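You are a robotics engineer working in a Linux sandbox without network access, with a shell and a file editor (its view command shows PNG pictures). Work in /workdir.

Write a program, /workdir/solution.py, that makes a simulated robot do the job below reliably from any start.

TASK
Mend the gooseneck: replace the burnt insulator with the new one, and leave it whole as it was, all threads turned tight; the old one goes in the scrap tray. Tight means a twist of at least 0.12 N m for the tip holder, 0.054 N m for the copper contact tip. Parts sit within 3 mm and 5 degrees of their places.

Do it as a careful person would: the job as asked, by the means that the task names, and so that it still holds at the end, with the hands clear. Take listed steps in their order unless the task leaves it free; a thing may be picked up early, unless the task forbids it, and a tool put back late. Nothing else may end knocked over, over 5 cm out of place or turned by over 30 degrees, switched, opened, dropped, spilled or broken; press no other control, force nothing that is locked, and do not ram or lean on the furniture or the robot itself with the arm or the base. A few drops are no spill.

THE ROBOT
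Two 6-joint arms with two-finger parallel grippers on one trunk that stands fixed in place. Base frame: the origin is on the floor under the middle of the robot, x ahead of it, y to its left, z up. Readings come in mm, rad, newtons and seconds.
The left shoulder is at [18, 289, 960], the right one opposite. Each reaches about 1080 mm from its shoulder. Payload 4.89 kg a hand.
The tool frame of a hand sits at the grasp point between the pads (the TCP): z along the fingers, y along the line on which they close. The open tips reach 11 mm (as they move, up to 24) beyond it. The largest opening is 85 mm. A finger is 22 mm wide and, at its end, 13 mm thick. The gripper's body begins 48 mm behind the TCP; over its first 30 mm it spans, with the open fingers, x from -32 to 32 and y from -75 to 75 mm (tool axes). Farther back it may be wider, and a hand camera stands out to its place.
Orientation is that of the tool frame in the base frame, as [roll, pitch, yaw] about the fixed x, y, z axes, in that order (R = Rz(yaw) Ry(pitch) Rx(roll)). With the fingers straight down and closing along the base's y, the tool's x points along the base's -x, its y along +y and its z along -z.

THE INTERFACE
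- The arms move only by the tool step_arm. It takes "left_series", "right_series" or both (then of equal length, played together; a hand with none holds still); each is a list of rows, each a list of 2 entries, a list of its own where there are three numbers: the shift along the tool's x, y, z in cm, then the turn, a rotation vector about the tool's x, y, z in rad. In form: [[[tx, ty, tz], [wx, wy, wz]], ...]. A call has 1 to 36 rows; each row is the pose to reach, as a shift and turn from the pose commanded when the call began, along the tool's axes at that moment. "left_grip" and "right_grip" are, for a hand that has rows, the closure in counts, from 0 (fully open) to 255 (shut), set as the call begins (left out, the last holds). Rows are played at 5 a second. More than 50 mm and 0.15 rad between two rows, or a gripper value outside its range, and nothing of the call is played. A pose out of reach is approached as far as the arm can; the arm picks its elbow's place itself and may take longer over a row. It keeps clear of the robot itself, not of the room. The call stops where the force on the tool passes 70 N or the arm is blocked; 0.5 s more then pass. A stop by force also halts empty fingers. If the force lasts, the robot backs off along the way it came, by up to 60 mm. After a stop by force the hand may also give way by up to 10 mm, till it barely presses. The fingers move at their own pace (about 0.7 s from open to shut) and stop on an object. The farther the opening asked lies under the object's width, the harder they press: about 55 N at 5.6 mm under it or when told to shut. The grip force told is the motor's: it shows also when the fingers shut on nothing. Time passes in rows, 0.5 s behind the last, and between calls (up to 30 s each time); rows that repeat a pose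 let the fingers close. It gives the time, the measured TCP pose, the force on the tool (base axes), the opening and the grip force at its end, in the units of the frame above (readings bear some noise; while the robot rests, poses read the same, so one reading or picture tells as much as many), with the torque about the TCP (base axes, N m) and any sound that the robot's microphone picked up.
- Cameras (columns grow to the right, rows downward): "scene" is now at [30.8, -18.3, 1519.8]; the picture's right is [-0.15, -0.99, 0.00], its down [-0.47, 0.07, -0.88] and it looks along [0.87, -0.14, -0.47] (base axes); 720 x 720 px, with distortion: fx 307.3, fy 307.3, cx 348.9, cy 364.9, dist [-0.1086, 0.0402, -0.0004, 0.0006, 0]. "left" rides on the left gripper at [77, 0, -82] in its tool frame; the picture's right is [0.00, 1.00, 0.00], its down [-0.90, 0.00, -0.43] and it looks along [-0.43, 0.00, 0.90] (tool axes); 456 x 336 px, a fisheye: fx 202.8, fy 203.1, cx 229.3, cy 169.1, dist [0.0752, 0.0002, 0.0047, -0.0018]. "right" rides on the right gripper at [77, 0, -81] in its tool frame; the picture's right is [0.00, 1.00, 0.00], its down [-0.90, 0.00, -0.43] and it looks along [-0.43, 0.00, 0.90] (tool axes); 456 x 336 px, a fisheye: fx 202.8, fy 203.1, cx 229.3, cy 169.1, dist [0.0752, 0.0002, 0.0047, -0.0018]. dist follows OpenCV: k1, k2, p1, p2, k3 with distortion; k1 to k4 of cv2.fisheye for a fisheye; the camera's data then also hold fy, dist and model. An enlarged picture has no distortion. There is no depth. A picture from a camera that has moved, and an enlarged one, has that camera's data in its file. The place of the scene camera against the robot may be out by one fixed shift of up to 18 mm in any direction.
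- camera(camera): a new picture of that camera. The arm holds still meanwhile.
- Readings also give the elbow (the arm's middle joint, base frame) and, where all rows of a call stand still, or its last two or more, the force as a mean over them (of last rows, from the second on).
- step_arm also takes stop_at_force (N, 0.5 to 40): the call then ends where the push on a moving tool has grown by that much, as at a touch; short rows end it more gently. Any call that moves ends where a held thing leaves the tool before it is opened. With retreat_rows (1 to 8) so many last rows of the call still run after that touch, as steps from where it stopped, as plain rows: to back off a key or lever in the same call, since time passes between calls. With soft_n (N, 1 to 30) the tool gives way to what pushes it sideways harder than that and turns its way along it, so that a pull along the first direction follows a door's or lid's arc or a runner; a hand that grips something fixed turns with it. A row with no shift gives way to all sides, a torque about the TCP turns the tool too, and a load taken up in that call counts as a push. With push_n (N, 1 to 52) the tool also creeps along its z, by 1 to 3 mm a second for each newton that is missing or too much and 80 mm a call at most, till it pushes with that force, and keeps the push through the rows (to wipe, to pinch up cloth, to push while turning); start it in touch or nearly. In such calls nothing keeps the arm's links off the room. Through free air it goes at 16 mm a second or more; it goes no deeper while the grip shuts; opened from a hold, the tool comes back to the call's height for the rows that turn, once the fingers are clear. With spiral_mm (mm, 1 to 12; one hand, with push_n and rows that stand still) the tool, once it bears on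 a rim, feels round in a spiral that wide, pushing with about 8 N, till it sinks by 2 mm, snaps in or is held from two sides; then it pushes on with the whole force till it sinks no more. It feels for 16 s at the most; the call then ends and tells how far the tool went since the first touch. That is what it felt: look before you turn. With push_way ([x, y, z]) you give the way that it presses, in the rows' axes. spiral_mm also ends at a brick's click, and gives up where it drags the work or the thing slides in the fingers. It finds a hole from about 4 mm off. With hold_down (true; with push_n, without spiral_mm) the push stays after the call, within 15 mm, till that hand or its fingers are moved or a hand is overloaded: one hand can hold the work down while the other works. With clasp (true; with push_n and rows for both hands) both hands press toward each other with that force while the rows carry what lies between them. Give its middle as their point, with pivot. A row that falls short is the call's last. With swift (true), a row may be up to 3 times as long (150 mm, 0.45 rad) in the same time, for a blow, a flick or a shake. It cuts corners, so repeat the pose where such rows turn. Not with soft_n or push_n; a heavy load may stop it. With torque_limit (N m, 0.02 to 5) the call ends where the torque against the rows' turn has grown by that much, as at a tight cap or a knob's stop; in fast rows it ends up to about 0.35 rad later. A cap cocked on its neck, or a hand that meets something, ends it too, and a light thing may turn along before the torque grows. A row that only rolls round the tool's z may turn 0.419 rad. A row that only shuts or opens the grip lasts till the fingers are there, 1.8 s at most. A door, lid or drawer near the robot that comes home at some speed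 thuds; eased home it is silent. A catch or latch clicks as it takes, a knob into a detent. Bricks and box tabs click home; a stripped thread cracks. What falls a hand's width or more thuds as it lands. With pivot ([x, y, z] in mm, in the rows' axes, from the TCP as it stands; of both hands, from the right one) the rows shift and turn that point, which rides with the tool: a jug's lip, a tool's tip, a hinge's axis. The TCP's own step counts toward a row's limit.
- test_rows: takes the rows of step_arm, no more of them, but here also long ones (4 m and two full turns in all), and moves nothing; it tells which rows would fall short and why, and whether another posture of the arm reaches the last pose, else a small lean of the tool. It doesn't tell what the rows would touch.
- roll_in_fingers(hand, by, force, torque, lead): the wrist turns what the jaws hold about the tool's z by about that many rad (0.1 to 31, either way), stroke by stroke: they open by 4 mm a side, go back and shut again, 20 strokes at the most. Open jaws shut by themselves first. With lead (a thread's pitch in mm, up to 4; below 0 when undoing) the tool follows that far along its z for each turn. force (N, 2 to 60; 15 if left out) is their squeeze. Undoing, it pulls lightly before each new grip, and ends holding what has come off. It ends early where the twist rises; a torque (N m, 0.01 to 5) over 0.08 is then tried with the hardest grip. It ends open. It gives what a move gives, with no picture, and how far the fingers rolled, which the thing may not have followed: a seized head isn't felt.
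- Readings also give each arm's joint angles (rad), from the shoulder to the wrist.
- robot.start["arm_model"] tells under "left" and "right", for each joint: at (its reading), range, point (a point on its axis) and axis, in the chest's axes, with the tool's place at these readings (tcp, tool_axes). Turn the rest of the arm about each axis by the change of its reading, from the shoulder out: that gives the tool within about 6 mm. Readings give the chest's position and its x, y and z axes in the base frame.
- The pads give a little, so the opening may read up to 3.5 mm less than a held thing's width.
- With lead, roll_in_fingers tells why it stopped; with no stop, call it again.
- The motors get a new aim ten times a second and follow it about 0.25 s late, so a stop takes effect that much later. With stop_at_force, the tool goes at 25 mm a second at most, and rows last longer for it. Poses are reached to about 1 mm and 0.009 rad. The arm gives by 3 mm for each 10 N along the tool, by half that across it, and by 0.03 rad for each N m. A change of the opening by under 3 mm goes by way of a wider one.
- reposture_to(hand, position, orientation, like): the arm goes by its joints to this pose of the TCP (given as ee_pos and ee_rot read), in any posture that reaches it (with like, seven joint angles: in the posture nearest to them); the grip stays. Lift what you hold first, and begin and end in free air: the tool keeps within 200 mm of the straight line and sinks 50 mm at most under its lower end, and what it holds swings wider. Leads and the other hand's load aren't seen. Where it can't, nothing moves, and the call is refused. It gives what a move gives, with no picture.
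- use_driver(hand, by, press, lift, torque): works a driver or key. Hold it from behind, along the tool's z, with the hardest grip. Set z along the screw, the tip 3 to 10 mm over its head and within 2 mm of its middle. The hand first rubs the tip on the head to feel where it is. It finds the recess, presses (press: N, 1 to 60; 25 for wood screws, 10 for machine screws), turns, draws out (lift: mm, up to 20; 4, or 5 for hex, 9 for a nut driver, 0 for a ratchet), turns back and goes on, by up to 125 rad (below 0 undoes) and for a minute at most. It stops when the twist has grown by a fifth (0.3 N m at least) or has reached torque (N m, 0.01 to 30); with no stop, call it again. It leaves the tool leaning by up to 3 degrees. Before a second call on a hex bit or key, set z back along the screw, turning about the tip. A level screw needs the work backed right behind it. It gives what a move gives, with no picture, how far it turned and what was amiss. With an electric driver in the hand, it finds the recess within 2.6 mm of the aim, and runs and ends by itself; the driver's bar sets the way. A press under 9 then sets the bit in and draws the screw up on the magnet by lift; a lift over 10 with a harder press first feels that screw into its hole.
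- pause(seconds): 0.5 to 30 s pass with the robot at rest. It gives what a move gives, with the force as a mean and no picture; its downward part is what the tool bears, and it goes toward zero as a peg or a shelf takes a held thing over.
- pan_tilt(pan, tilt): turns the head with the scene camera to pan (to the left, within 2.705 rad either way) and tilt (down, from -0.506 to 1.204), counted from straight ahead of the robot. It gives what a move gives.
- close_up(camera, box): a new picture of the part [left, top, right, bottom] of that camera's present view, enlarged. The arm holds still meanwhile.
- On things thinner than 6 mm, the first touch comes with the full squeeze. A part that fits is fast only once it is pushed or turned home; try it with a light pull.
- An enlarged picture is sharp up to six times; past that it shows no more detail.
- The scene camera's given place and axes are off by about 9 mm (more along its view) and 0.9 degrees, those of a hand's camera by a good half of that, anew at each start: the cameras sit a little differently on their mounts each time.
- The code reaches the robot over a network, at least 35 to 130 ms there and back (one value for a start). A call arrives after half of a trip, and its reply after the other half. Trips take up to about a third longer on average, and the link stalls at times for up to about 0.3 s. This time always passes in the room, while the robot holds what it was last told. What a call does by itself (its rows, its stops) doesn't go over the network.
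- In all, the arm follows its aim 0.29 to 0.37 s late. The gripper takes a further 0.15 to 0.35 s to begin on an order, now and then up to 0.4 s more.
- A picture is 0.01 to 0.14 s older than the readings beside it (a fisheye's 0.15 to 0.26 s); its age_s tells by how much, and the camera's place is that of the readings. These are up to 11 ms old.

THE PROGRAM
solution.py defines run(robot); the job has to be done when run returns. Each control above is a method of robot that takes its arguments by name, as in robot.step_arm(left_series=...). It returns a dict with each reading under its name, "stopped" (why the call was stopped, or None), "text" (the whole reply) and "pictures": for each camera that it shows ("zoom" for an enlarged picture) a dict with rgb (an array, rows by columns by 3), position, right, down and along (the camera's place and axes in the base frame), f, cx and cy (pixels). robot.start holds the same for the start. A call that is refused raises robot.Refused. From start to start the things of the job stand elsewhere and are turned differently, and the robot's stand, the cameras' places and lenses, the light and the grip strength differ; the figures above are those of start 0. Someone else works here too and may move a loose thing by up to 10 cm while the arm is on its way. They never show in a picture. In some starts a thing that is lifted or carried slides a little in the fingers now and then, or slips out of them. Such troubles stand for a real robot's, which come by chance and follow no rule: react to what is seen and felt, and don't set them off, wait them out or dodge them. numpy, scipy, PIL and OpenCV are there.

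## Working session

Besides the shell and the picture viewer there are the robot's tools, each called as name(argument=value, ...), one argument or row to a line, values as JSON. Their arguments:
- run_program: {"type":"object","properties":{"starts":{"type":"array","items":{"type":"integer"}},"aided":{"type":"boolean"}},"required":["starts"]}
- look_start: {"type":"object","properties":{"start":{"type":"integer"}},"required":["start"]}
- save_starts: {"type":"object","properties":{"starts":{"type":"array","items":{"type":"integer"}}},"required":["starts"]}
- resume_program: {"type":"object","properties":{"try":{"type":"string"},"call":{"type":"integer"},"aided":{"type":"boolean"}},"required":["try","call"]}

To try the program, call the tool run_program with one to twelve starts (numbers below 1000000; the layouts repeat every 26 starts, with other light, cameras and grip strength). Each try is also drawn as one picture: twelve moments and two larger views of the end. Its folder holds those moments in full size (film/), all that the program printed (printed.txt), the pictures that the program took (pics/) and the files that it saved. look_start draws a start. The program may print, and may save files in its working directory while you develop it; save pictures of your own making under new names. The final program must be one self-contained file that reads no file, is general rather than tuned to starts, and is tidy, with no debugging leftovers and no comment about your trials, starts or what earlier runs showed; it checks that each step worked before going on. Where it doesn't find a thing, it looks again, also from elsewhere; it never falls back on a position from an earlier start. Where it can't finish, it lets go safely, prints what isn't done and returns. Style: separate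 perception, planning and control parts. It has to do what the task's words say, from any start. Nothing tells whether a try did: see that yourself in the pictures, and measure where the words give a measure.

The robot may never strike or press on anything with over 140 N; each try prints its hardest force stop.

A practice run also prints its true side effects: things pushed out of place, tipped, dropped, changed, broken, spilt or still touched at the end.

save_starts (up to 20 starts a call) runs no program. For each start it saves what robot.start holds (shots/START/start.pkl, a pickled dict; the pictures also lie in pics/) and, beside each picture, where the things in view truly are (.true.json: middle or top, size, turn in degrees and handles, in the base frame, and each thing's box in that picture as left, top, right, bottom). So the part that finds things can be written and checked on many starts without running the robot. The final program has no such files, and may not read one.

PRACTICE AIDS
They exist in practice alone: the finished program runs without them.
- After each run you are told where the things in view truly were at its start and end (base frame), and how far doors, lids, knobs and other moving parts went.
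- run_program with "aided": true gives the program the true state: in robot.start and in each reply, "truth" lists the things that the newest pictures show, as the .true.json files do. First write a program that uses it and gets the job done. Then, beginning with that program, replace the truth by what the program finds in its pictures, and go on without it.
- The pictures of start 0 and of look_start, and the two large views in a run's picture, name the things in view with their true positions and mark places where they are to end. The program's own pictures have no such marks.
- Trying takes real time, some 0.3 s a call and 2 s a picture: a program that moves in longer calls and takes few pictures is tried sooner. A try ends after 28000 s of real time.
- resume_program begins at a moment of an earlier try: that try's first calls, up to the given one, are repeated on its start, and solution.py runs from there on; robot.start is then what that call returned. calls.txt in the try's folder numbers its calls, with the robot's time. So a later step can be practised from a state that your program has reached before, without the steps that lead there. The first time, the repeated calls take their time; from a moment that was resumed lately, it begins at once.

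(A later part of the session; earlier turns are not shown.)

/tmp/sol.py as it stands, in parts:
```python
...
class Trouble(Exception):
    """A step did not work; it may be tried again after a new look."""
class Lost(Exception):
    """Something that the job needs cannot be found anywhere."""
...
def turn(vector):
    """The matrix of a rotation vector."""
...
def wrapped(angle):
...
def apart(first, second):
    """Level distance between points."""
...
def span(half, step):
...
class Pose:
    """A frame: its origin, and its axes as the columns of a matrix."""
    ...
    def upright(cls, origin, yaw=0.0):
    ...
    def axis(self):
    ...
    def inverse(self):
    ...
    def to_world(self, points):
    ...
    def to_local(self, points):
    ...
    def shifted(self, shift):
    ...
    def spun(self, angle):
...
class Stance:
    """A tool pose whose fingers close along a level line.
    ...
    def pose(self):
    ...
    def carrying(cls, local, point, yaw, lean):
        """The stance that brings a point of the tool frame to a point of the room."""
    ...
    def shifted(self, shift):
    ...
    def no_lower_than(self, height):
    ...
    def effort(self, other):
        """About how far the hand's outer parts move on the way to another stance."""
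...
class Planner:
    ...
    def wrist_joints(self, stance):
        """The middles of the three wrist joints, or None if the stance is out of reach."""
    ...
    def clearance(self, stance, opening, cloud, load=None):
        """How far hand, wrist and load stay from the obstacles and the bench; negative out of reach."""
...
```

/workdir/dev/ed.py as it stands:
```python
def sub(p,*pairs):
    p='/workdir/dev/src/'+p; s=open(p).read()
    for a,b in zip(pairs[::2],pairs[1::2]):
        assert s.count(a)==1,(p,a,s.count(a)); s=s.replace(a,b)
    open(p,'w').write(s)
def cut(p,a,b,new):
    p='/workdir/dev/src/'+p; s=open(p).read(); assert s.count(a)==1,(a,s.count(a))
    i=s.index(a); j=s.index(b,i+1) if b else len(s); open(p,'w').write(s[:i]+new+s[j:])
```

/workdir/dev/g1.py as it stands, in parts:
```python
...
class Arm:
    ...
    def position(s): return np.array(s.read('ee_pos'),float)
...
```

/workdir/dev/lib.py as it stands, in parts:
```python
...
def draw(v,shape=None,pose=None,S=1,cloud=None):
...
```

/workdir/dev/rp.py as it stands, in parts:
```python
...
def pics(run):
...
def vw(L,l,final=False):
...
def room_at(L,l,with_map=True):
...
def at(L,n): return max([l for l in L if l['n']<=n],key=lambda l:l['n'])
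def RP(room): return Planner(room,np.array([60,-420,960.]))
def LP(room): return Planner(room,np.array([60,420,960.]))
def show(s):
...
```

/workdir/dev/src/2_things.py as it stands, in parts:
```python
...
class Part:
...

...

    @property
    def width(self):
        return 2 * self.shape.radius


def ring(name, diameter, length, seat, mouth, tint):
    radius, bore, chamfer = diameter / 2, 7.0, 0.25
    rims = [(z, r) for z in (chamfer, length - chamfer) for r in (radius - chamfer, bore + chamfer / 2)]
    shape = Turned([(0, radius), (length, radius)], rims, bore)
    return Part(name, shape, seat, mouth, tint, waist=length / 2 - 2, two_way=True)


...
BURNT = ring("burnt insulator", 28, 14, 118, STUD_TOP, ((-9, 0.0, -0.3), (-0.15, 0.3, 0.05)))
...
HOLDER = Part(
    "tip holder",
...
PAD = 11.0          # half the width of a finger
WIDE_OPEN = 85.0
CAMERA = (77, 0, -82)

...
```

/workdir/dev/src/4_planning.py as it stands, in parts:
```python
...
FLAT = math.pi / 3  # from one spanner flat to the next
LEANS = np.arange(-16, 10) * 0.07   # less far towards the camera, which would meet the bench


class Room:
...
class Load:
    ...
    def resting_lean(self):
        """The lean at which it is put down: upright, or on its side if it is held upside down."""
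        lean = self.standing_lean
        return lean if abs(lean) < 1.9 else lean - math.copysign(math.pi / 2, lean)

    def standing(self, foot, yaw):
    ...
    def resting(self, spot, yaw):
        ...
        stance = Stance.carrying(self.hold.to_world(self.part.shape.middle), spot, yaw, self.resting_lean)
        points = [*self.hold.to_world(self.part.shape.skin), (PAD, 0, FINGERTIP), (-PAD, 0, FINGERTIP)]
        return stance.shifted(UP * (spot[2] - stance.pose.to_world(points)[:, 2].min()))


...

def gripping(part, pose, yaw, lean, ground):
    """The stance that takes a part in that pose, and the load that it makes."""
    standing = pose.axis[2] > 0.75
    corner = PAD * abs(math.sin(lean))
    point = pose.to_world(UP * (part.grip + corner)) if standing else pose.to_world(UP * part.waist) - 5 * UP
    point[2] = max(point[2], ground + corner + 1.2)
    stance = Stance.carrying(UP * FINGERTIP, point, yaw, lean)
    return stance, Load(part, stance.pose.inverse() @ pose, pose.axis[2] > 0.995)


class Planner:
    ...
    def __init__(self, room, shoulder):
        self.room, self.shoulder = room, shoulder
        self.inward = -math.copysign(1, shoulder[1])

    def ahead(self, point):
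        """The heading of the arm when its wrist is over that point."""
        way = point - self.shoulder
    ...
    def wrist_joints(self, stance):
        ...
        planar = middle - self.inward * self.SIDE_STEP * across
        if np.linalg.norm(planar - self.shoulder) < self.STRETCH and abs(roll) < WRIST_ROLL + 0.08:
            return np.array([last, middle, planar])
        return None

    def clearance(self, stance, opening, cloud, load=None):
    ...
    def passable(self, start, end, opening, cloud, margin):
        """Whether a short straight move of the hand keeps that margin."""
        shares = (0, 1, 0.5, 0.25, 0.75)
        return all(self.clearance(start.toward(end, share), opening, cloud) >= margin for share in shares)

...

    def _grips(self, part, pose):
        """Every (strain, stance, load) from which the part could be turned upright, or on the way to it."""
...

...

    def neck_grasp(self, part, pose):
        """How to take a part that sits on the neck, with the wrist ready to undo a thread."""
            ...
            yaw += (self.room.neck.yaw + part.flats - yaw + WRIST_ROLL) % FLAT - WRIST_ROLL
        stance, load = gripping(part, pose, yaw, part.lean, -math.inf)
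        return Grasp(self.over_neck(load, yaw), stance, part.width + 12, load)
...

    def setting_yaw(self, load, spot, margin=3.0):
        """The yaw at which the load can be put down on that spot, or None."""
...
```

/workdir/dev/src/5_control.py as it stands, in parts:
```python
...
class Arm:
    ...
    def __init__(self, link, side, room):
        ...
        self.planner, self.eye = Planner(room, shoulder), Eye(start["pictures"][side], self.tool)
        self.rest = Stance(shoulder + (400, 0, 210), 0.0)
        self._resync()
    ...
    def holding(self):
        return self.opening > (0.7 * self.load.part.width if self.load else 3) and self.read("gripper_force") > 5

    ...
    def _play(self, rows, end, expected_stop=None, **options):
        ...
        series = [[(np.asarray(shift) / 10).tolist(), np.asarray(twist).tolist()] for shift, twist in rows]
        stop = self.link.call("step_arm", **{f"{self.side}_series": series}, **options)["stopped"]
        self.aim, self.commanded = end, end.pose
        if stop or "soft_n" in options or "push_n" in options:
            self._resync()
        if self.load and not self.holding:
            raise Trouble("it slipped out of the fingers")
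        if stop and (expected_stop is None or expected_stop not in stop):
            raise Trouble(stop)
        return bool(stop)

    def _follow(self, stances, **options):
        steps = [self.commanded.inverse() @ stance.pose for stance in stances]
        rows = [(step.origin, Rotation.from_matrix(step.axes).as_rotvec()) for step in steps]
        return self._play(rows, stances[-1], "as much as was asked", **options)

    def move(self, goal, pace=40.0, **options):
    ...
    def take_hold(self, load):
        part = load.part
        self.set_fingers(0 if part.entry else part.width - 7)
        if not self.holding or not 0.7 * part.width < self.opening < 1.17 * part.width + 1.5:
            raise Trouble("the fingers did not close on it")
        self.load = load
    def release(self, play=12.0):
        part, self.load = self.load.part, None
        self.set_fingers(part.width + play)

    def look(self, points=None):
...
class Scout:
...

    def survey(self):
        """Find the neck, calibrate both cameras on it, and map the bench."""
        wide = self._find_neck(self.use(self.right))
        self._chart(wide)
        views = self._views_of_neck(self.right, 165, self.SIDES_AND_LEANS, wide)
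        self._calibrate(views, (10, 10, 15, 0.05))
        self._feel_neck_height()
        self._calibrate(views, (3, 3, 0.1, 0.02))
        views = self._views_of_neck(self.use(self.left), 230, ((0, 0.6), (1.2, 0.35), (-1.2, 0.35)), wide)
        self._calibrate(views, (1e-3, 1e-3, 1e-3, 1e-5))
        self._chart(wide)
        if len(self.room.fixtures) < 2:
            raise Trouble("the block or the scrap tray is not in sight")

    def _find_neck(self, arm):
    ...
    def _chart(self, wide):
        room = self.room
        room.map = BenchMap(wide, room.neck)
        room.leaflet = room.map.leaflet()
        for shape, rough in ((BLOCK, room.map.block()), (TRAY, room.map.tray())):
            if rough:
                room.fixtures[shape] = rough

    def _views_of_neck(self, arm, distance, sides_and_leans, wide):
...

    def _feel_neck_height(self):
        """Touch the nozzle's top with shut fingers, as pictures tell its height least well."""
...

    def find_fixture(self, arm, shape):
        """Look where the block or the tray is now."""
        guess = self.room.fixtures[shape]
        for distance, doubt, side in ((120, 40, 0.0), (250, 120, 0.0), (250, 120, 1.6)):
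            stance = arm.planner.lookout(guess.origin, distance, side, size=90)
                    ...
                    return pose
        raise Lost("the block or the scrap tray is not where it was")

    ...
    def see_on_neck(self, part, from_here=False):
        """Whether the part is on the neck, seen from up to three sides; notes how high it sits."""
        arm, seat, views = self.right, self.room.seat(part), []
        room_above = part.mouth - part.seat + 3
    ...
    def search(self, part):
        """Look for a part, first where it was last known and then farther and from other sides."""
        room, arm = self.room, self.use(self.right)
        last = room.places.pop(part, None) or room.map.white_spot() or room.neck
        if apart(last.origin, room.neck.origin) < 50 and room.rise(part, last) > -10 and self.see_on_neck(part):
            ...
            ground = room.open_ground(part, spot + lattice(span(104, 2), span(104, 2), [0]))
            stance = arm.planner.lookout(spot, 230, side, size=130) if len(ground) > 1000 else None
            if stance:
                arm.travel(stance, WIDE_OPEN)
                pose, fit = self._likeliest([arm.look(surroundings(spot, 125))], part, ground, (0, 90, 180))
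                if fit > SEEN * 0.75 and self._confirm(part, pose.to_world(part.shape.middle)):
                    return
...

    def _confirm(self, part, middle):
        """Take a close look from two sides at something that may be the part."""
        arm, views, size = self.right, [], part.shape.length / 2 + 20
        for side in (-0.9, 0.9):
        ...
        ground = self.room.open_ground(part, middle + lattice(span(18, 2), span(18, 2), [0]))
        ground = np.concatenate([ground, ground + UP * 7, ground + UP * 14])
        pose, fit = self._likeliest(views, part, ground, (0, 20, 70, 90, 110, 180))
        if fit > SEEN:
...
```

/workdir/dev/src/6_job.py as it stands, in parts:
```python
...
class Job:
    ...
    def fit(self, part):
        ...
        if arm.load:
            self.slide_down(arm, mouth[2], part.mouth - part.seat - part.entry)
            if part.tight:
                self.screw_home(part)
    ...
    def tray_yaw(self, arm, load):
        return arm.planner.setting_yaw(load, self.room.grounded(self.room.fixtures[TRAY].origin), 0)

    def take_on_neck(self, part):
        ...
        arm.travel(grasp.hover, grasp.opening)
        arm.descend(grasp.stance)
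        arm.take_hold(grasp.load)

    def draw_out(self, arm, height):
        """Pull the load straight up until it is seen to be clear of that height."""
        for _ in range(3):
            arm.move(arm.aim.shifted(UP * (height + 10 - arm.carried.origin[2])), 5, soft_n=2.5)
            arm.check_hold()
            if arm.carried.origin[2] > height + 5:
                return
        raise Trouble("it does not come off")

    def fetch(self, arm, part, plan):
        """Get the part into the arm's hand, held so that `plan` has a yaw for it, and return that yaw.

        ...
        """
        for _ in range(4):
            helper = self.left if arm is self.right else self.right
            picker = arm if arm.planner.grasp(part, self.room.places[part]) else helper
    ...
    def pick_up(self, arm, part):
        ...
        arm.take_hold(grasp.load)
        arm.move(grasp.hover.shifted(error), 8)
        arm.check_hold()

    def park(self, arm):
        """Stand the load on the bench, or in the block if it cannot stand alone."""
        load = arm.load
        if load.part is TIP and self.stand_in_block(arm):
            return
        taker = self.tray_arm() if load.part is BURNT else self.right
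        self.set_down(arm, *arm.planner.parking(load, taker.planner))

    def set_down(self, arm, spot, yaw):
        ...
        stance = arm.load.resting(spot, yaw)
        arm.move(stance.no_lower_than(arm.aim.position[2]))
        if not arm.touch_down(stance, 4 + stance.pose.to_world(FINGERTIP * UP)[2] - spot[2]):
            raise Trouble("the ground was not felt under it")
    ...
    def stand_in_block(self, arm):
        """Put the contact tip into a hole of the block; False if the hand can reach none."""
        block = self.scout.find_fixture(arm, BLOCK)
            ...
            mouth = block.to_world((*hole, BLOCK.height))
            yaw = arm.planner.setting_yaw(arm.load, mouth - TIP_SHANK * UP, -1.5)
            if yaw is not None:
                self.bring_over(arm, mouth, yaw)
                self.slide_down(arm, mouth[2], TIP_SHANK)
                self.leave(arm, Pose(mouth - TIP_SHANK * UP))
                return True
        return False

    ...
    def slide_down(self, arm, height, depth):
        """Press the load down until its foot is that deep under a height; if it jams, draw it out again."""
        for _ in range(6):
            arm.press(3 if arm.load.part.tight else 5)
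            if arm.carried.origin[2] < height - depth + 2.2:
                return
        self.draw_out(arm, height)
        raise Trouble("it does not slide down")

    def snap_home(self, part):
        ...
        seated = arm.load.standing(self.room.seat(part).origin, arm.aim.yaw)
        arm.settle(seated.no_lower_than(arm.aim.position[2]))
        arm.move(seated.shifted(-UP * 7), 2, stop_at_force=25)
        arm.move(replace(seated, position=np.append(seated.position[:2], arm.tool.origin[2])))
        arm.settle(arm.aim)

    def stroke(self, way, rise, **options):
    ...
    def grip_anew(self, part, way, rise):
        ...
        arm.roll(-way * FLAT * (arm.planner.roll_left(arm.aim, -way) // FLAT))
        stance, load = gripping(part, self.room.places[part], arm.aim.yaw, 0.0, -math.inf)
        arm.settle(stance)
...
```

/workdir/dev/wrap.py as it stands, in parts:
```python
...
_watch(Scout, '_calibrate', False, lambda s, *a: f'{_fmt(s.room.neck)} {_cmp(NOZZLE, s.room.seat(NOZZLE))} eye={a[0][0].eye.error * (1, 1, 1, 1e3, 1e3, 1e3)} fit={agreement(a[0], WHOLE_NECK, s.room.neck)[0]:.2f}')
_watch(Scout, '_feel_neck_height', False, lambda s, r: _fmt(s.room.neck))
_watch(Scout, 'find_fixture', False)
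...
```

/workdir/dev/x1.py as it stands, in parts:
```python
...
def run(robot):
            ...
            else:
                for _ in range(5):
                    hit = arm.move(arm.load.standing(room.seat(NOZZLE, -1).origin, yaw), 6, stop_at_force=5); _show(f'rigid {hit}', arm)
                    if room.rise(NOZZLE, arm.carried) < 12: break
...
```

```bash
cd /workdir/dev; cp -r src src_017; cat > /tmp/e.py <<'E'
import sys; sys.path.insert(0,'/workdir/dev')
from ed import *
sub('2_things.py','''WIDE_OPEN = 85.0
''','''FINGERTIP_CORNERS = ((PAD, 0, FINGERTIP), (-PAD, 0, FINGERTIP))
WIDE_OPEN = 85.0
''')
sub('4_planning.py',
'''LEANS = np.arange(-16, 10) * 0.07   # less far towards the camera, which would meet the bench
''','''LEANS = np.arange(-16, 10) * 0.07   # less far towards the camera, which would meet the bench
REST = np.array([400, 0, 210])      # where an idle hand waits, from its shoulder
''',
'''    @property
    def standing_lean(self):''','''    @property
    def endwise(self):
        """Whether the fingers press on its two ends."""
        return abs(self.hold.axis[1]) > 0.7

    @property
    def width(self):
        return self.part.shape.length if self.endwise else self.part.width

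    @property
    def standing_lean(self):''',
'''        """The lean at which it is put down: upright, or on its side if it is held upside down."""
        lean = self.standing_lean
        return lean if abs(lean) < 1.9 else lean - math.copysign(math.pi / 2, lean)
''','''        """The lean at which it is put down: upright if the hand leans so far, or else on its side or head."""
        leans = (wrapped(self.standing_lean + quarters * math.pi / 2) for quarters in (0, 1, -1, 2))
        return 0.0 if self.endwise else next(lean for lean in leans if LEANS[0] - 0.05 < lean < LEANS[-1] + 0.05)

    @property
    def turns_left(self):
        """How many quarter turns it will still be from upright once it is put down."""
        return 1 if self.endwise else round(abs(wrapped(self.standing_lean - self.resting_lean)) / (math.pi / 2))

    @property
    def bite(self):
        """How far within the edges of the pads it is touched."""
        length = self.part.shape.length
        heights = np.array([length / 2]) if self.endwise else np.linspace(1, length - 1, 30)
        x, _, z = self.hold.to_world(heights[:, None] * UP).T
        return np.minimum(PAD - abs(x), FINGERTIP - z).max()
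''',
'''[*self.hold.to_world(self.part.shape.skin), (PAD, 0, FINGERTIP), (-PAD, 0, FINGERTIP)]''','''[*self.hold.to_world(self.part.shape.skin), *FINGERTIP_CORNERS]''',
'''def gripping(part, pose, yaw, lean, ground):
    """The stance that takes a part in that pose, and the load that it makes."""
    standing = pose.axis[2] > 0.75
    corner = PAD * abs(math.sin(lean))
    point = pose.to_world(UP * (part.grip + corner)) if standing else pose.to_world(UP * part.waist) - 5 * UP
    point[2] = max(point[2], ground + corner + 1.2)
    stance = Stance.carrying(UP * FINGERTIP, point, yaw, lean)
    return stance, Load(part, stance.pose.inverse() @ pose, pose.axis[2] > 0.995)
''','''def gripping(part, pose, yaw, lean, ground=-math.inf, offset=0.0):
    """The stance that takes a part in that pose, `offset` beyond its usual place, and the load that it makes."""
    corner, (heading, closing, _) = PAD * abs(math.sin(lean)), turn(UP * yaw).T
    if pose.axis[2] > 0.75:
        point = pose.to_world(UP * (part.grip + corner))
    else:
        point = pose.to_world(part.shape.middle if abs(pose.axis @ closing) > 0.7 else UP * part.waist) - 5 * UP
    point[2] = max(point[2], ground + corner + 1.2)
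    stance = Stance.carrying(UP * FINGERTIP, point + offset * heading, yaw, lean)
    return stance, Load(part, stance.pose.inverse() @ pose, pose.axis[2] > 0.995 and not offset)
''',
'''        self.inward = -math.copysign(1, shoulder[1])
''','''        self.inward = -math.copysign(1, shoulder[1])
        self.idle_hand = shoulder * (1, -1, 1) + REST
        self.failures = []      # the stances at which taking a part did not work
''',
'''        if np.linalg.norm(planar - self.shoulder) < self.STRETCH and abs(roll) < WRIST_ROLL + 0.08:
            return np.array([last, middle, planar])
        return None
''','''        joints = np.array([last, middle, planar])
        reached = np.linalg.norm(planar - self.shoulder) < self.STRETCH and abs(roll) < WRIST_ROLL + 0.08
        return joints if reached and apart(joints, self.idle_hand).min() > 240 else None
''',
'''        """Whether a short straight move of the hand keeps that margin."""
        shares = (0, 1, 0.5, 0.25, 0.75)
''','''        """Whether a short straight rise of the hand keeps that margin from all that is not under it."""
        cloud = cloud[cloud[:, 2] > start.pose.to_world(FINGERTIP_CORNERS)[:, 2].min() - 0.7]
        shares = (0, 1, 0.5, 0.25, 0.75)
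''')
cut('4_planning.py','    def _grips(self, part, pose):','    def neck_grasp','''    def _grips(self, part, pose, leans, offsets):
        """Every (strain, stance, load) from which a part in that pose could be lifted."""
        middle = pose.to_world(part.shape.middle)
        ground = max(self.room.grounded(middle)[2], pose.to_world(part.shape.skin)[:, 2].min() - 4)
        flipped = pose @ Pose(2 * part.shape.middle, turn((math.pi, 0, 0)))
        yaws = self.yaws(middle)
        if abs(pose.axis[2]) < 0.995:
            step = math.pi / 2 if abs(pose.axis[2]) < 0.25 and part is not NOZZLE else math.pi
            yaws = math.atan2(pose.axis[1], pose.axis[0]) + span(math.tau, step)
        ways_up = [pose, flipped] if part.two_way else [pose]
        for way_up, yaw, lean, offset in itertools.product(ways_up, yaws, leans, offsets):
            stance, load = gripping(part, way_up, yaw, lean, ground, offset)
            if load.bite > 2:
                strain = sum((angle / (0.6 if angle > 0 else 1.0)) ** 2 for angle in (lean, load.resting_lean))
                strain += 8 * abs(lean - part.lean) * load.square + 10 * (load.turns_left + load.endwise) + abs(offset)
                strain += 25 * sum(stance.effort(failure) < 35 for failure in self.failures)
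                yield strain + 0.1 * abs(yaw - self.ahead(middle)), stance, load

    def grasp(self, part, pose):
        """How to take a resting part, or None.  One that is hemmed in is taken in any way that moves it."""
        cloud = self.room.obstacles(part)
        approaches = ((0, 3, 18, True), (2, 0, 12, True), (4, 0, 12, False), (16, -2, 7, True), (18, -2, 7, False))
        for leans, offsets, most in ((LEANS, [0], 10), (LEANS[1::3], span(14, 3.5), math.inf)):
            options = itertools.product(self._grips(part, pose, leans, offsets), approaches)
            for grip, approach in sorted(options, key=lambda option: option[0][0] + option[1][0]):
                (strain, stance, load), (risk, margin, play, straight_down) = grip, approach
                way = UP if straight_down else -stance.pose.axis
                hover = stance.shifted(way / way[2] * lift_over(part))
                if strain + risk < most and self.passable(stance, hover, load.width + play, cloud, margin):
                    return Grasp(hover, stance, load.width + play, load)
        return None

''')
sub('4_planning.py','gripping(part, pose, yaw, part.lean, -math.inf)','gripping(part, pose, yaw, part.lean)')
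cut('4_planning.py','    def setting_yaw(','@@@' and None,'''    def setting_yaws(self, load, spot, margin=3.0):
        """The yaws at which the load can be put down on that spot, the easiest first."""
        cloud, part = self.room.obstacles(load.part), load.part
        for yaw in self.yaws(spot):
            stance = load.resting(spot, yaw)
            if self.passable(stance, stance.shifted(UP * lift_over(part)), load.width + 14, cloud, margin):
                yield yaw

    def takes_easily(self, part, pose):
        """Whether a part in that pose could be taken just as it is best held, or best stood up."""
        cloud, attitudes = self.room.obstacles(part), [(yaw, part.lean) for yaw in self.yaws(pose.origin)[:13]]
        if abs(pose.axis[2]) < 0.5:
            attitudes = [(yaw, 0.49) for yaw, _ in attitudes if turn(UP * yaw)[:, 0] @ pose.axis < -0.95]
        stances = (gripping(part, pose, *attitude, self.room.neck.origin[2])[0] for attitude in attitudes)
        return any(self.passable(stance, stance.shifted(UP * (lift_over(part) + 20)), part.width + 18, cloud, 12)
                   for stance in stances)

    def parking(self, load, taker):
        """A spot and a yaw to put the load down at, from where the planner `taker` can take it."""
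        for spot in self.room.free_spots(load.part):
            for yaw in itertools.islice(self.setting_yaws(load, spot), None if load.turns_left == 1 else 1):
                if taker.takes_easily(load.part, load.resting(spot, yaw).pose @ load.hold):
                    return spot, yaw
        raise Trouble("there is no free spot on the bench")


''')
sub('5_control.py','Stance(shoulder + (400, 0, 210), 0.0)','Stance(shoulder + REST, 0.0)',
'0.7 * self.load.part.width if','0.7 * self.load.width if',
'''        stop = self.link.call("step_arm", **{f"{self.side}_series": series}, **options)["stopped"]
        self.aim, self.commanded = end, end.pose
        if stop or "soft_n" in options or "push_n" in options:
            self._resync()
''','''        reply = self.link.call("step_arm", **{f"{self.side}_series": series}, **options)
        stop, fell_short = reply["stopped"], "out of reach" in reply["text"]
        self.aim, self.commanded = end, end.pose
        if stop or fell_short or "soft_n" in options or "push_n" in options:
            self._resync()
''',
'''            raise Trouble(stop)
''','''            raise Trouble(stop)
        if fell_short and not stop and self.aim.effort(end) > 20:
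            raise Trouble("the arm fell short of its goal")
''',
'''        return self._play(rows, stances[-1], "as much as was asked", **options)
''','''        shift, twist = rows[0]
        lead_in = np.linspace(0, 1, math.ceil(np.linalg.norm(twist) / 0.14) + 1)[1:-1]
        rows = [(share * shift, share * twist) for share in lead_in] + rows
        return self._play(rows, stances[-1], "as much as was asked", **options)
''',
'''        part = load.part
        self.set_fingers(0 if part.entry else part.width - 7)
        if not self.holding or not 0.7 * part.width < self.opening < 1.17 * part.width + 1.5:
''','''        self.set_fingers(0 if load.part.entry else load.width - 7)
        if not self.holding or not 0.7 * load.width < self.opening < 1.17 * load.width + 1.5:
''',
'''        part, self.load = self.load.part, None
        self.set_fingers(part.width + play)
''','''        width, self.load = self.load.width, None
        self.set_fingers(width + play)
''',
'''    def survey(self):''','''    def nearer(self, point):
        """The arm that has the shorter way to a point; the right one, which does the fitting, if both are near."""
        return self.right if point[1] < 100 else self.left

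    def survey(self):''',
'''        self._feel_neck_height()
        self._calibrate(views, (3, 3, 0.1, 0.02))
        views = self._views_of_neck(self.use(self.left), 230, ((0, 0.6), (1.2, 0.35), (-1.2, 0.35)), wide)
        self._calibrate(views, (1e-3, 1e-3, 1e-3, 1e-5))
        self._chart(wide)
        if len(self.room.fixtures) < 2:
            raise Trouble("the block or the scrap tray is not in sight")
''','''        self._chart(wide)
        self._feel_bench_height(self.right)
        self._calibrate(views, (3, 3, 0.1, 0.02))
        views = self._views_of_neck(self.use(self.left), 230, ((0, 0.6), (1.2, 0.35), (-1.2, 0.35)), wide)
        self._calibrate(views, (1e-3, 1e-3, 1e-3, 1e-5))
        self._chart(wide)
        self.find_fixture(self.left, TRAY)
''',
'''            if rough:
                room.fixtures[shape] = rough
''','''            if rough:
                room.fixtures[shape] = rough
''')
cut('5_control.py','    def _feel_neck_height','    def find_fixture','''    def _feel_bench_height(self, arm):
        """Touch the block's top with shut fingers, as pictures tell heights least well."""
        top = self.find_fixture(arm, BLOCK).to_world(UP * BLOCK.height)
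        top[2] = self.room.neck.origin[2] + BLOCK.height
        touching = Stance(top + FINGERTIP * UP, arm.planner.ahead(top))
        arm.travel(touching.shifted(UP * 20), 0)
        if not arm.touch_down(touching.shifted(UP * 3), 10):
            raise Trouble("the block was not felt")
        self.room.set_neck(self.room.neck.shifted(UP * (arm.tool.origin - touching.position)[2]))
        arm.move(touching.shifted(UP * HOVER))

''')
sub('5_control.py','''        guess = self.room.fixtures[shape]
        for distance''','''        guess = self.room.fixtures.get(shape)
        if guess is None:
            raise Trouble("the block or the scrap tray is not in sight")
        for distance''',
'''        raise Lost("the block or the scrap tray is not where it was")''','''        raise Trouble("the block or the scrap tray is not where it was")''',
'''        room, arm = self.room, self.use(self.right)
        last =''','''        room = self.room
        last =''',
'''        arm, seat, views = self.right, self.room.seat(part), []''','''        arm, seat, views = self.use(self.right), self.room.seat(part), []''',
'''            stance = arm.planner.lookout(spot, 230, side, size=130) if len(ground) > 1000 else None
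            if stance:
                arm.travel(stance, WIDE_OPEN)
''','''            arm = self.nearer(spot)
            stance = arm.planner.lookout(spot, 230, side, size=130) if len(ground) > 1000 else None
            if stance:
                self.use(arm).travel(stance, WIDE_OPEN)
''',
'self._confirm(part, pose.to_world(part.shape.middle))','self._confirm(arm, part, pose.to_world(part.shape.middle))',
'def _confirm(self, part, middle):','def _confirm(self, arm, part, middle):',
'arm, views, size = self.right, [], part','views, size = [], part',
'''        ground = np.concatenate([ground, ground + UP * 7, ground + UP * 14])
''','''        rises = (0, 7, 14, -TIP_SHANK) if part is TIP else (0, 7, 14)
        ground = np.concatenate([ground + UP * rise for rise in rises])
''')
sub('6_job.py',
'''            self.slide_down(arm, mouth[2], part.mouth - part.seat - part.entry)
''','''            if not self.slide_down(arm, mouth[2], part.mouth - part.seat - part.entry):
                raise Trouble("it does not slide down")
''',
'''        return arm.planner.setting_yaw(load, self.room.grounded(self.room.fixtures[TRAY].origin), 0)
''','''        floor = self.room.grounded(self.room.fixtures[TRAY].origin)
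        return next(arm.planner.setting_yaws(load, floor, 0), None)
''',
'''        for _ in range(4):
            helper''','''        for _ in range(5):
            helper''',
'''        arm.descend(grasp.stance)
        planned =''','''        arm.planner.failures.append(grasp.stance)
        arm.descend(grasp.stance)
        planned =''',
'''        arm.move(grasp.hover.shifted(error), 8)
        arm.check_hold()
''','''        arm.move(grasp.hover.shifted(error), 8)
        arm.planner.failures.clear()
        arm.check_hold()
''',
'''        if load.part is TIP and self.stand_in_block(arm):
            return
        taker = self.tray_arm() if load.part is BURNT else self.right
        self.set_down(arm, *arm.planner.parking(load, taker.planner))
''','''        if load.part is TIP and not load.turns_left and self.stand_in_block(arm):
            return
        taker = self.tray_arm() if load.part is BURNT else self.right
        self.set_down(arm, *arm.planner.parking(arm.load, taker.planner))
''',
'''        arm.move(stance.no_lower_than(arm.aim.position[2]))
        if not arm.touch_down''','''        arm.travel(stance.no_lower_than(arm.aim.position[2]))
        if not arm.touch_down''',
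'''False if the hand can reach none."""''','''False if that cannot be done."""''',
'''            yaw = arm.planner.setting_yaw(arm.load, mouth - TIP_SHANK * UP, -1.5)
            if yaw is not None:
                self.bring_over(arm, mouth, yaw)
                self.slide_down(arm, mouth[2], TIP_SHANK)
                self.leave(arm, Pose(mouth - TIP_SHANK * UP))
                return True
''','''            yaw = next(arm.planner.setting_yaws(arm.load, mouth - TIP_SHANK * UP, -1.5), None)
            if yaw is not None:
                self.bring_over(arm, mouth, yaw)
                if self.slide_down(arm, mouth[2], TIP_SHANK):
                    self.leave(arm, Pose(mouth - TIP_SHANK * UP))
                    return True
                break
''',
'''        """Press the load down until its foot is that deep under a height; if it jams, draw it out again."""
        for _ in range(6):
            arm.press(3 if arm.load.part.tight else 5)
            if arm.carried.origin[2] < height - depth + 2.2:
                return
        self.draw_out(arm, height)
        raise Trouble("it does not slide down")
''','''        """Press the load down until its foot is that deep under a height; False if it jams and is drawn out."""
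        stalls = 0
        while stalls < 2:
            before = arm.carried.origin[2]
            arm.press(3 if arm.load.part.tight else 5)
            if arm.carried.origin[2] < height - depth + 2.2:
                return True
            stalls += arm.carried.origin[2] > before - 1
        self.draw_out(arm, height)
        return False
''',
'''        arm.settle(seated.no_lower_than(arm.aim.position[2]))
        arm.move(seated.shifted(-UP * 7), 2, stop_at_force=25)
        arm.move(replace(seated, position=np.append(seated.position[:2], arm.tool.origin[2])))
        arm.settle(arm.aim)
''','''        for _ in range(3):
            arm.settle(seated.no_lower_than(arm.aim.position[2]))
            arm.move(seated.shifted(-UP * 7), 2, stop_at_force=25)
            arm.move(replace(seated, position=np.append(seated.position[:2], arm.tool.origin[2])))
            if self.room.rise(part, arm.carried) < 2:
                break
            arm.press(5)
        arm.settle(arm.aim)
''',
'arm.aim.yaw, 0.0, -math.inf)','arm.aim.yaw, 0.0)')
E
python /tmp/e.py; sed -i "s/_feel_neck_height', False, lambda s, r/_feel_bench_height', False, lambda s, a, r/" wrap.py; ./mk.sh; tail -c 300 src/4_planning.py; head -c 200 src/5_control.py
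cat > a2.py <<'E'
from rp import *
for run,part in (('017_start4',TIP),('017_start7',TIP),('017_start18',TIP),('017_start11',SEAL),('017_start14',SEAL),('017_start2',HOLDER)):
    L=pics(run); ls=[l for l in L if part.name in l['state']['places']]; l=ls[-1]; room=room_at(L,l); pose=room.places[part]
    if run.endswith('t2'): room.fixtures[TRAY]=room.fixtures[TRAY].spun(math.pi/2)
    print('==',run,show(pose),'neck',room.neck.origin)
    for P in (RP(room),LP(room)):
        t=time.time(); g=P.grasp(part,pose); dt=time.time()-t
        if not g: print('  none',f'{dt:.1f}s'); continue
        ld=g.load; t=time.time()
        try: spot,yaw=P.parking(ld,RP(room)); st=ld.resting(spot,yaw); pk=show(st)+' '+show(st.pose@ld.hold)
        except Trouble as e: pk=str(e)
        print('  ',show(g.stance),f'op {g.opening:.0f} w{ld.width} bite {ld.bite:.1f} left {ld.turns_left} hold',ld.hold.origin,f'{dt:.1f}s park',pk,f'{time.time()-t:.1f}s')
E
python a2.py
```

```text
            for yaw in itertools.islice(self.setting_yaws(load, spot), None if load.turns_left == 1 else 1):
                if taker.takes_easily(load.part, load.resting(spot, yaw).pose @ load.hold):
                    return spot, yaw
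        raise Trouble("there is no free spot on the bench")


# ----------------------------------------------------------------------------
# Control
# ----------------------------------------------------------------------------

class Link:
    """The robot an== 017_start4 P([ 767.25 -356.73  747.83] ax[ 0.89 -0.44 -0.07]) neck [789.58 -90.05 740.19]
   S(784,-365,766 y1.11 l0.00) op 55 w37.0 bite 5.0 left 1 hold [-0.   18.46 17.93] 0.5s park S(762,18,766 y-0.91 l0.00) P([776.19  29.22 747.95] ax[-0.79 -0.61 -0.07]) 0.1s
  none 0.8s
== 017_start7 P([ 814.27 -398.78  742.26] ax[0.8  0.44 0.41]) neck [ 839.96 -140.73  739.97]
   S(808,-402,763 y-2.64 l-1.05) op 24 w11.8 bite 2.8 left 1 hold [-14.15   0.    16.51] 0.3s park S(729,-124,768 y1.52 l-0.63) P([ 728.93 -122.26  746.77] ax[-0.05 -1.    0.  ]) 1.2s
  none 0.6s
== 017_start18 P([ 926.53 -271.52  747.34] ax[-0.31  0.95 -0.07]) neck [ 840.27 -190.14  739.96]
   S(921,-254,765 y0.31 l0.00) op 55 w37.0 bite 4.9 left 1 hold [ -0.   -18.46  18.02] 0.7s park S(752,-274,766 y0.54 l0.00) P([ 761.77 -289.97  747.69] ax[-0.51  0.86 -0.07]) 0.2s
  none 0.8s
== 017_start11 P([839.19 -97.23 740.36] ax[-0.  0.  1.]) neck [ 839.66 -190.33  740.03]
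   S(851,-98,767 y-0.03 l-0.21) op 27 w20.0 bite 2.3 left 2 hold [ 7.85  0.   20.93] 8.2s park S(763,-332,767 y0.19 l-0.21) P([ 751.66 -334.33  748.03] ax[ 0. -0. -1.]) 0.0s
  none 5.0s
== 017_start14 P([ 727.33 -150.66  739.35] ax[ 0. -0.  1.]) neck [ 789.84 -139.63  740.  ]
   S(724,-150,768 y-0.07 l0.42) op 32 w20.0 bite 3.5 left 0 hold [ 8.98  0.   27.13] 3.7s park S(699,-284,768 y0.00 l0.42) P([ 701.84 -283.63  740.  ] ax[ 0. -0.  1.]) 0.0s
   S(719,-148,767 y-0.29 l0.21) op 32 w20.0 bite 2.1 left 0 hold [-2.56  0.   28.98] 2.3s park S(694,-280,768 y-0.43 l0.21) P([ 701.84 -283.63  740.  ] ax[-0. -0.  1.]) 0.0s
== 017_start2 P([783.7   77.22 749.41] ax[ 0.28  0.95 -0.1 ]) neck [789.59 -40.76 740.05]
   S(788,92,767 y2.85 l0.00) op 50 w32.0 bite 5.0 left 1 hold [ 0.   15.92 17.59] 0.5s park S(702,-185,767 y0.15 l0.00) P([ 699.14 -169.03  749.62] ax[ 0.15 -0.98 -0.1 ]) 0.0s
   S(796,120,762 y1.28 l-1.12) op 35 w16.7 bite 3.7 left 0 hold [ 8.19  0.   45.11] 0.1s park S(688,-175,783 y-0.60 l0.55) P([ 701.59 -184.76  740.05] ax[-0.  0.  1.]) 0.0s
```

```bash
cd /workdir/dev; cat > a3.py <<'E'
from rp import *
L=pics('017_start2'); ims=[]
for n in (461,474,495):
    l=at(L,n); room=room_at(L,l,False); v=vw(L,l); ims.append(draw(v,cloud=room.obstacles(HOLDER)[::2])); print(l['n'],l['file'][-20:],[(t['name'],t['centre']) for t in l['truth']])
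print({p.name:np.round(q.origin) for p,q in room.places.items()}, {id(k):show(v) for k,v in room.fixtures.items()},[ (v.origin,v.yaw) for v in room.fixtures.values()])
ims.append(cv2.imread('/workdir/runs/017_start2/film/'+sorted(os.listdir('/workdir/runs/017_start2/film'))[9])[...,::-1])
print(sorted(os.listdir('/workdir/runs/017_start2/film')))
ims=[cv2.resize(i,(int(i.shape[1]*480/i.shape[0]),480)) for i in ims]
cv2.imwrite('/tmp/m.png',np.hstack([ims[0],ims[1],ims[3]])[...,::-1])
E
python a3.py
```

```text
Traceback (most recent call last):
  File "/workdir/dev/a3.py", line 4, in <module>
    l=at(L,n); room=room_at(L,l,False); v=vw(L,l); ims.append(draw(v,cloud=room.obstacles(HOLDER)[::2])); print(l['n'],l['file'][-20:],[(t['name'],t['centre']) for t in l['truth']])
                                                                                                                                                   ~^^^^^^^^^^
KeyError: 'centre'
```

View /tmp/m.png

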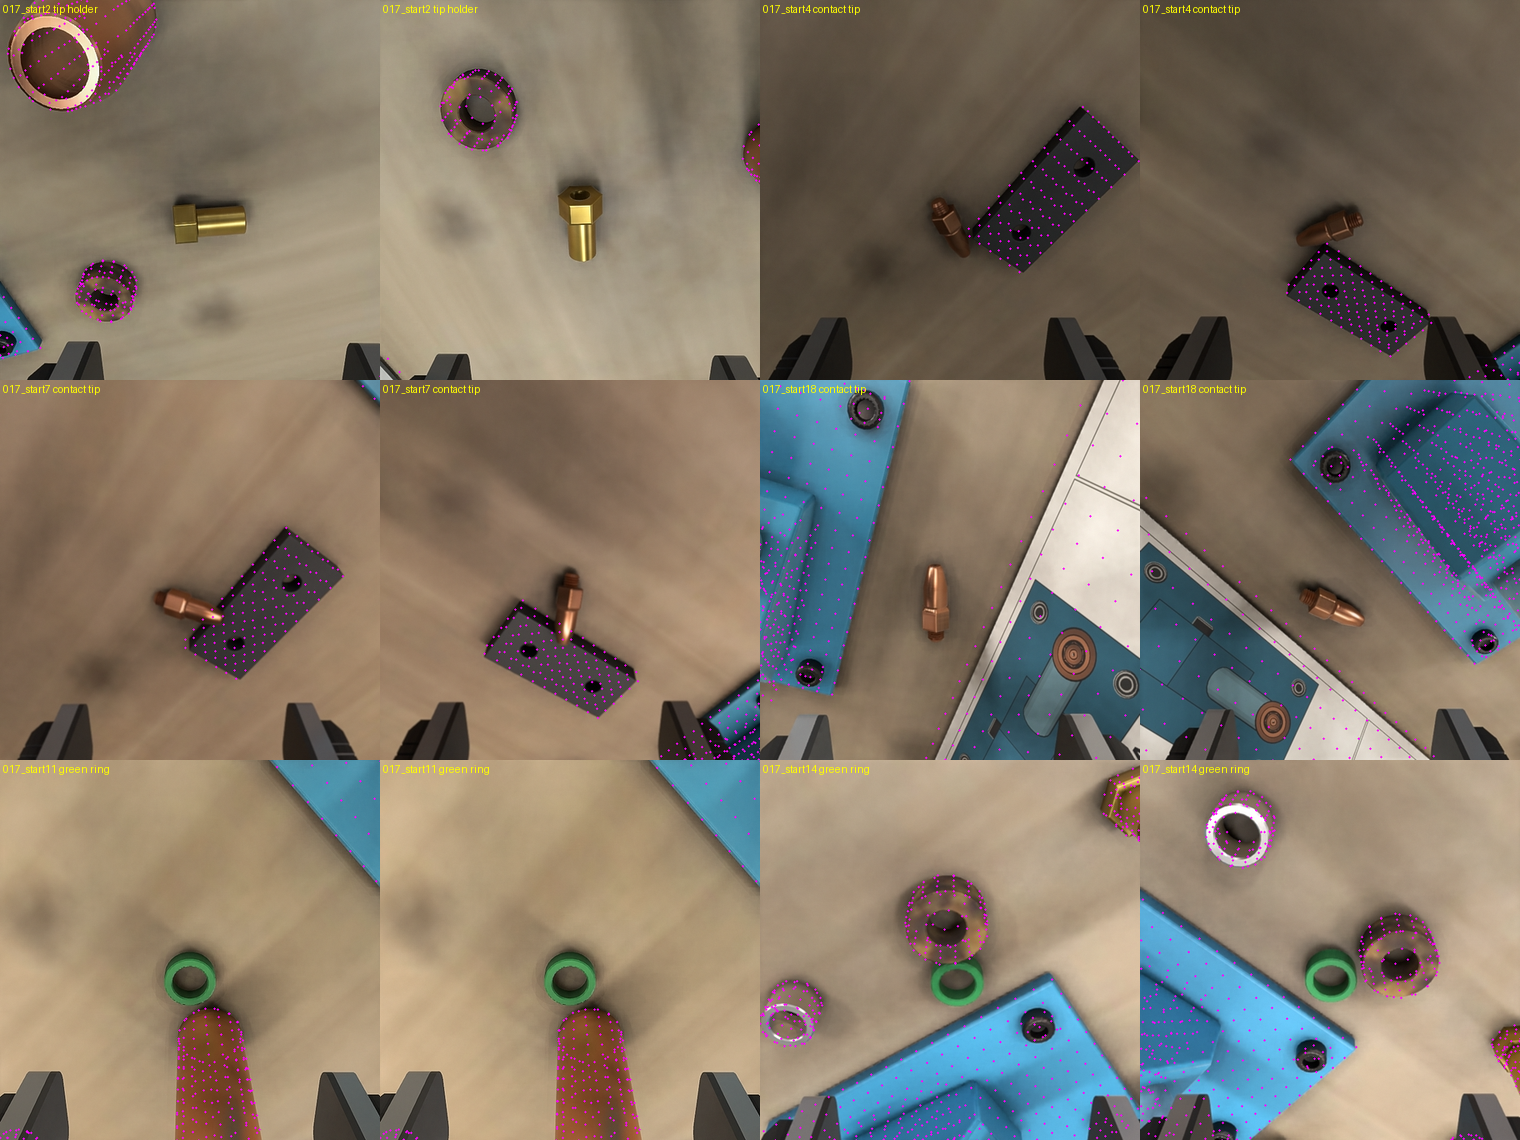

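```bash
cd /workdir/dev; sed -i "s/t\['centre'\]) for t/t.get('centre',t.get('top'))) for t/" a3.py; python a3.py
```

```text
461 t2/pics/509_zoom.png [('new insulator', [790.0, -40.0, 865.0]), ('green seal ring', [790.0, -40.0, 876.0]), ('steel sleeve', [790.0, -40.0, 888.0]), ('gas diffuser', [702.0, -111.0, 747.0]), ('tip holder', [789.0, 93.0, 748.0]), ('copper contact tip', [777.0, -294.0, 758.0]), ('long nozzle', [699.0, 88.0, 784.0]), ('burnt insulator', [811.0, 31.0, 747.0]), ('neck scrap', [790.0, 310.0, 744.0]), ('leaflet', [1028.0, 97.0, 873.0]), ('scrap tray', [790.0, 310.0, 756.0]), ('tip block', [810.0, -270.0, 746.0])]
474 t2/pics/523_zoom.png [('new insulator', [790.0, -40.0, 865.0]), ('tip holder', [789.0, 93.0, 748.0]), ('copper contact tip', [777.0, -294.0, 758.0]), ('long nozzle', [699.0, 88.0, 784.0]), ('burnt insulator', [811.0, 31.0, 747.0]), ('neck scrap', [790.0, 310.0, 744.0]), ('scrap tray', [790.0, 310.0, 756.0]), ('leaflet', [1028.0, 97.0, 873.0]), ('tip block', [810.0, -270.0, 746.0])]
495 t2/pics/545_zoom.png [('new insulator', [790.0, -40.0, 865.0]), ('tip holder', [789.0, 93.0, 748.0]), ('copper contact tip', [777.0, -294.0, 758.0]), ('long nozzle', [699.0, 88.0, 784.0]), ('burnt insulator', [811.0, 31.0, 747.0]), ('neck scrap', [790.0, 310.0, 744.0]), ('scrap tray', [790.0, 310.0, 756.0]), ('leaflet', [1028.0, 97.0, 873.0]), ('tip block', [810.0, -270.0, 746.0])]
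{'burnt insulator': array([810.,  31., 740.]), 'green ring': array([790., -41., 872.]), 'steel sleeve': array([790., -41., 880.]), 'gas diffuser': array([ 702., -111.,  740.]), 'new insulator': array([790., -41., 858.]), 'gas nozzle': array([699.,  87., 740.]), 'contact tip': array([ 777., -294.,  740.]), 'tip holder': array([784.,  77., 750.])} {140711992046800: 'P([ 809.48 -270.47  740.01] ax[0. 0. 1.])', 140711992047120: 'P([789.59 347.24 740.05] ax[0. 0. 1.])'} [(array([ 809.48, -270.47,  740.01]), -1.5719847916581806), (array([789.59, 347.24, 740.05]), 0.0)]
['00_0s.png', '01_53s.png', '02_95s.png', '03_141s.png', '04_213s.png', '05_297s.png', '06_424s.png', '07_586s.png', '08_821s.png', '09_982s.png', '10_1165s.png', '11_1308s.png']
```

View /tmp/m.png

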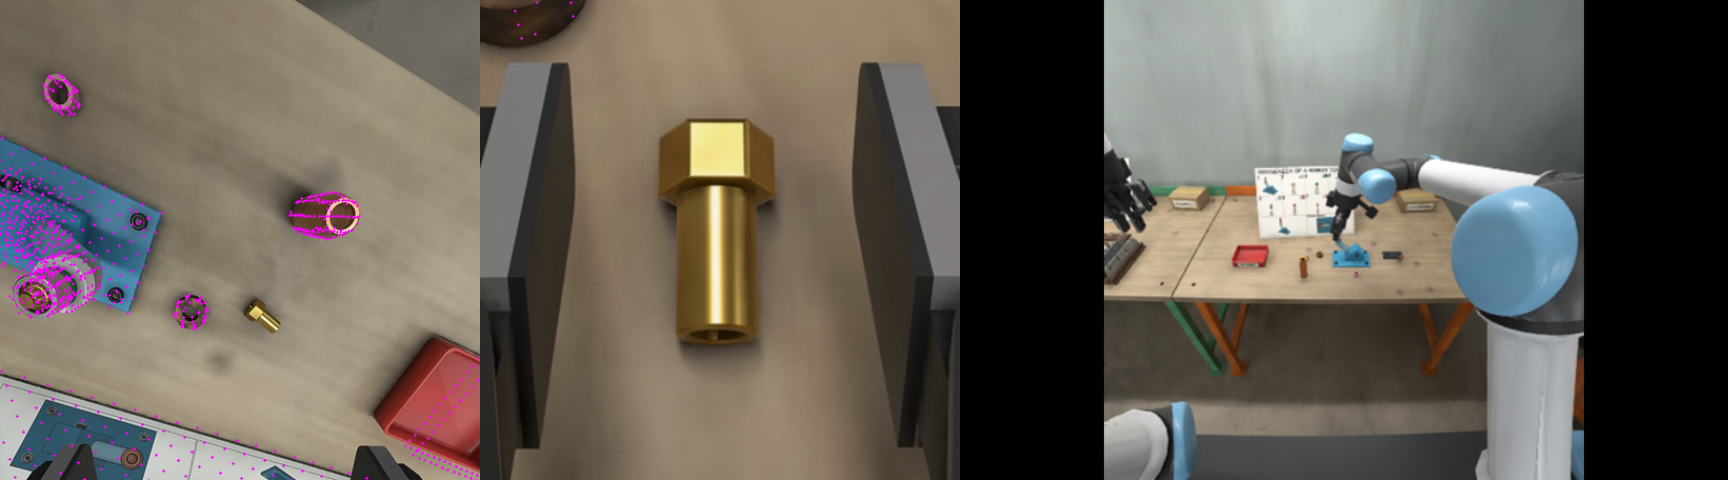

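```bash
cd /workdir/dev; cat > a4.py <<'E'
from rp import *
L=pics('017_start2'); l=at(L,474); room=room_at(L,l); room.fixtures[TRAY]=Pose.upright((790,310,740),math.pi/2); P=LP(room)
for z in (761.7,770):
    s=Stance(np.array([797.5,122,z]),1.28,-1.12); J=P.wrist_joints(s); print(J, P.clearance(s,35,room.obstacles(HOLDER)))
    c=room.fixtures[TRAY].to_world(TRAY.skin); loc=s.pose.to_local(c); k=np.argsort(np.hypot(loc[:,0],loc[:,1]))[:3]; print(loc[k]); print(np.linalg.norm(c[:,None]-J,axis=2).min(0))
print(show(P.grasp(HOLDER,room.places[HOLDER]).stance))
E
python a4.py; grep -h "lean\| l-[01]\.[6-9]\| l-1\." ../runs/017_start*/log.txt | grep -E "touch_down|take_hold" | cut -c1-150 | head -20; grep -h "take_hold" ../runs/017_start*/log.txt | grep -E " t(11[0-9]|12[0-4])\) *$" | cut -c1-170
```

```text
[[859.95 330.68 867.14]
 [778.25 326.09 924.61]
 [770.74 459.88 924.61]] -5.055354673854169
[[ -48.53    3.02 -119.31]
 [ -47.59   10.24 -117.36]
 [ -49.47   -4.2  -121.25]]
[ 99.42 159.03 176.86]
[[859.95 330.68 875.44]
 [778.25 326.09 932.91]
 [770.74 459.88 932.91]] 2.3560124780099976
[[ -55.06   10.24 -113.75]
 [ -56.      3.02 -115.69]
 [ -54.12   17.46 -111.8 ]]
[107.55 167.11 184.16]
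S(794,111,768 y-1.85 l0.56)
[ 421  805.0]     = touch_down S(741.0,-298.1,760.9 y-2.09 l-1.10) 13.778 -> True dz=0.2 
[ 763 1385.1]     = touch_down S(692.8,-142.7,766.7 y2.02 l-1.07) 19.002 -> True dz=1.1 
[ 521  964.4]     = touch_down S(671.8,-48.8,760.8 y1.90 l-1.11) 13.84 -> True dz=-0.1 
[ 634 1155.9]    = take_hold L(gas diffuser P(1.8,0.0,28.9 y3.14 t149) sq=False) -> None open=20.1 gf=26.7 at P(711.9,-182.9,762.9 y0.69 t120) 
[ 508  996.9]    = take_hold L(green ring P(-8.8,0.0,30.1 y-2.15 t124) sq=True) -> None open=16.2 gf=8.8 at P(757.2,-142.2,772.2 y-0.88 t124) 
[ 750 1420.1]    = take_hold L(contact tip P(3.2,-0.0,40.1 y-3.07 t151) sq=False) -> None open=11.2 gf=41.8 at P(795.1,-383.4,776.2 y1.29 t124) 
```

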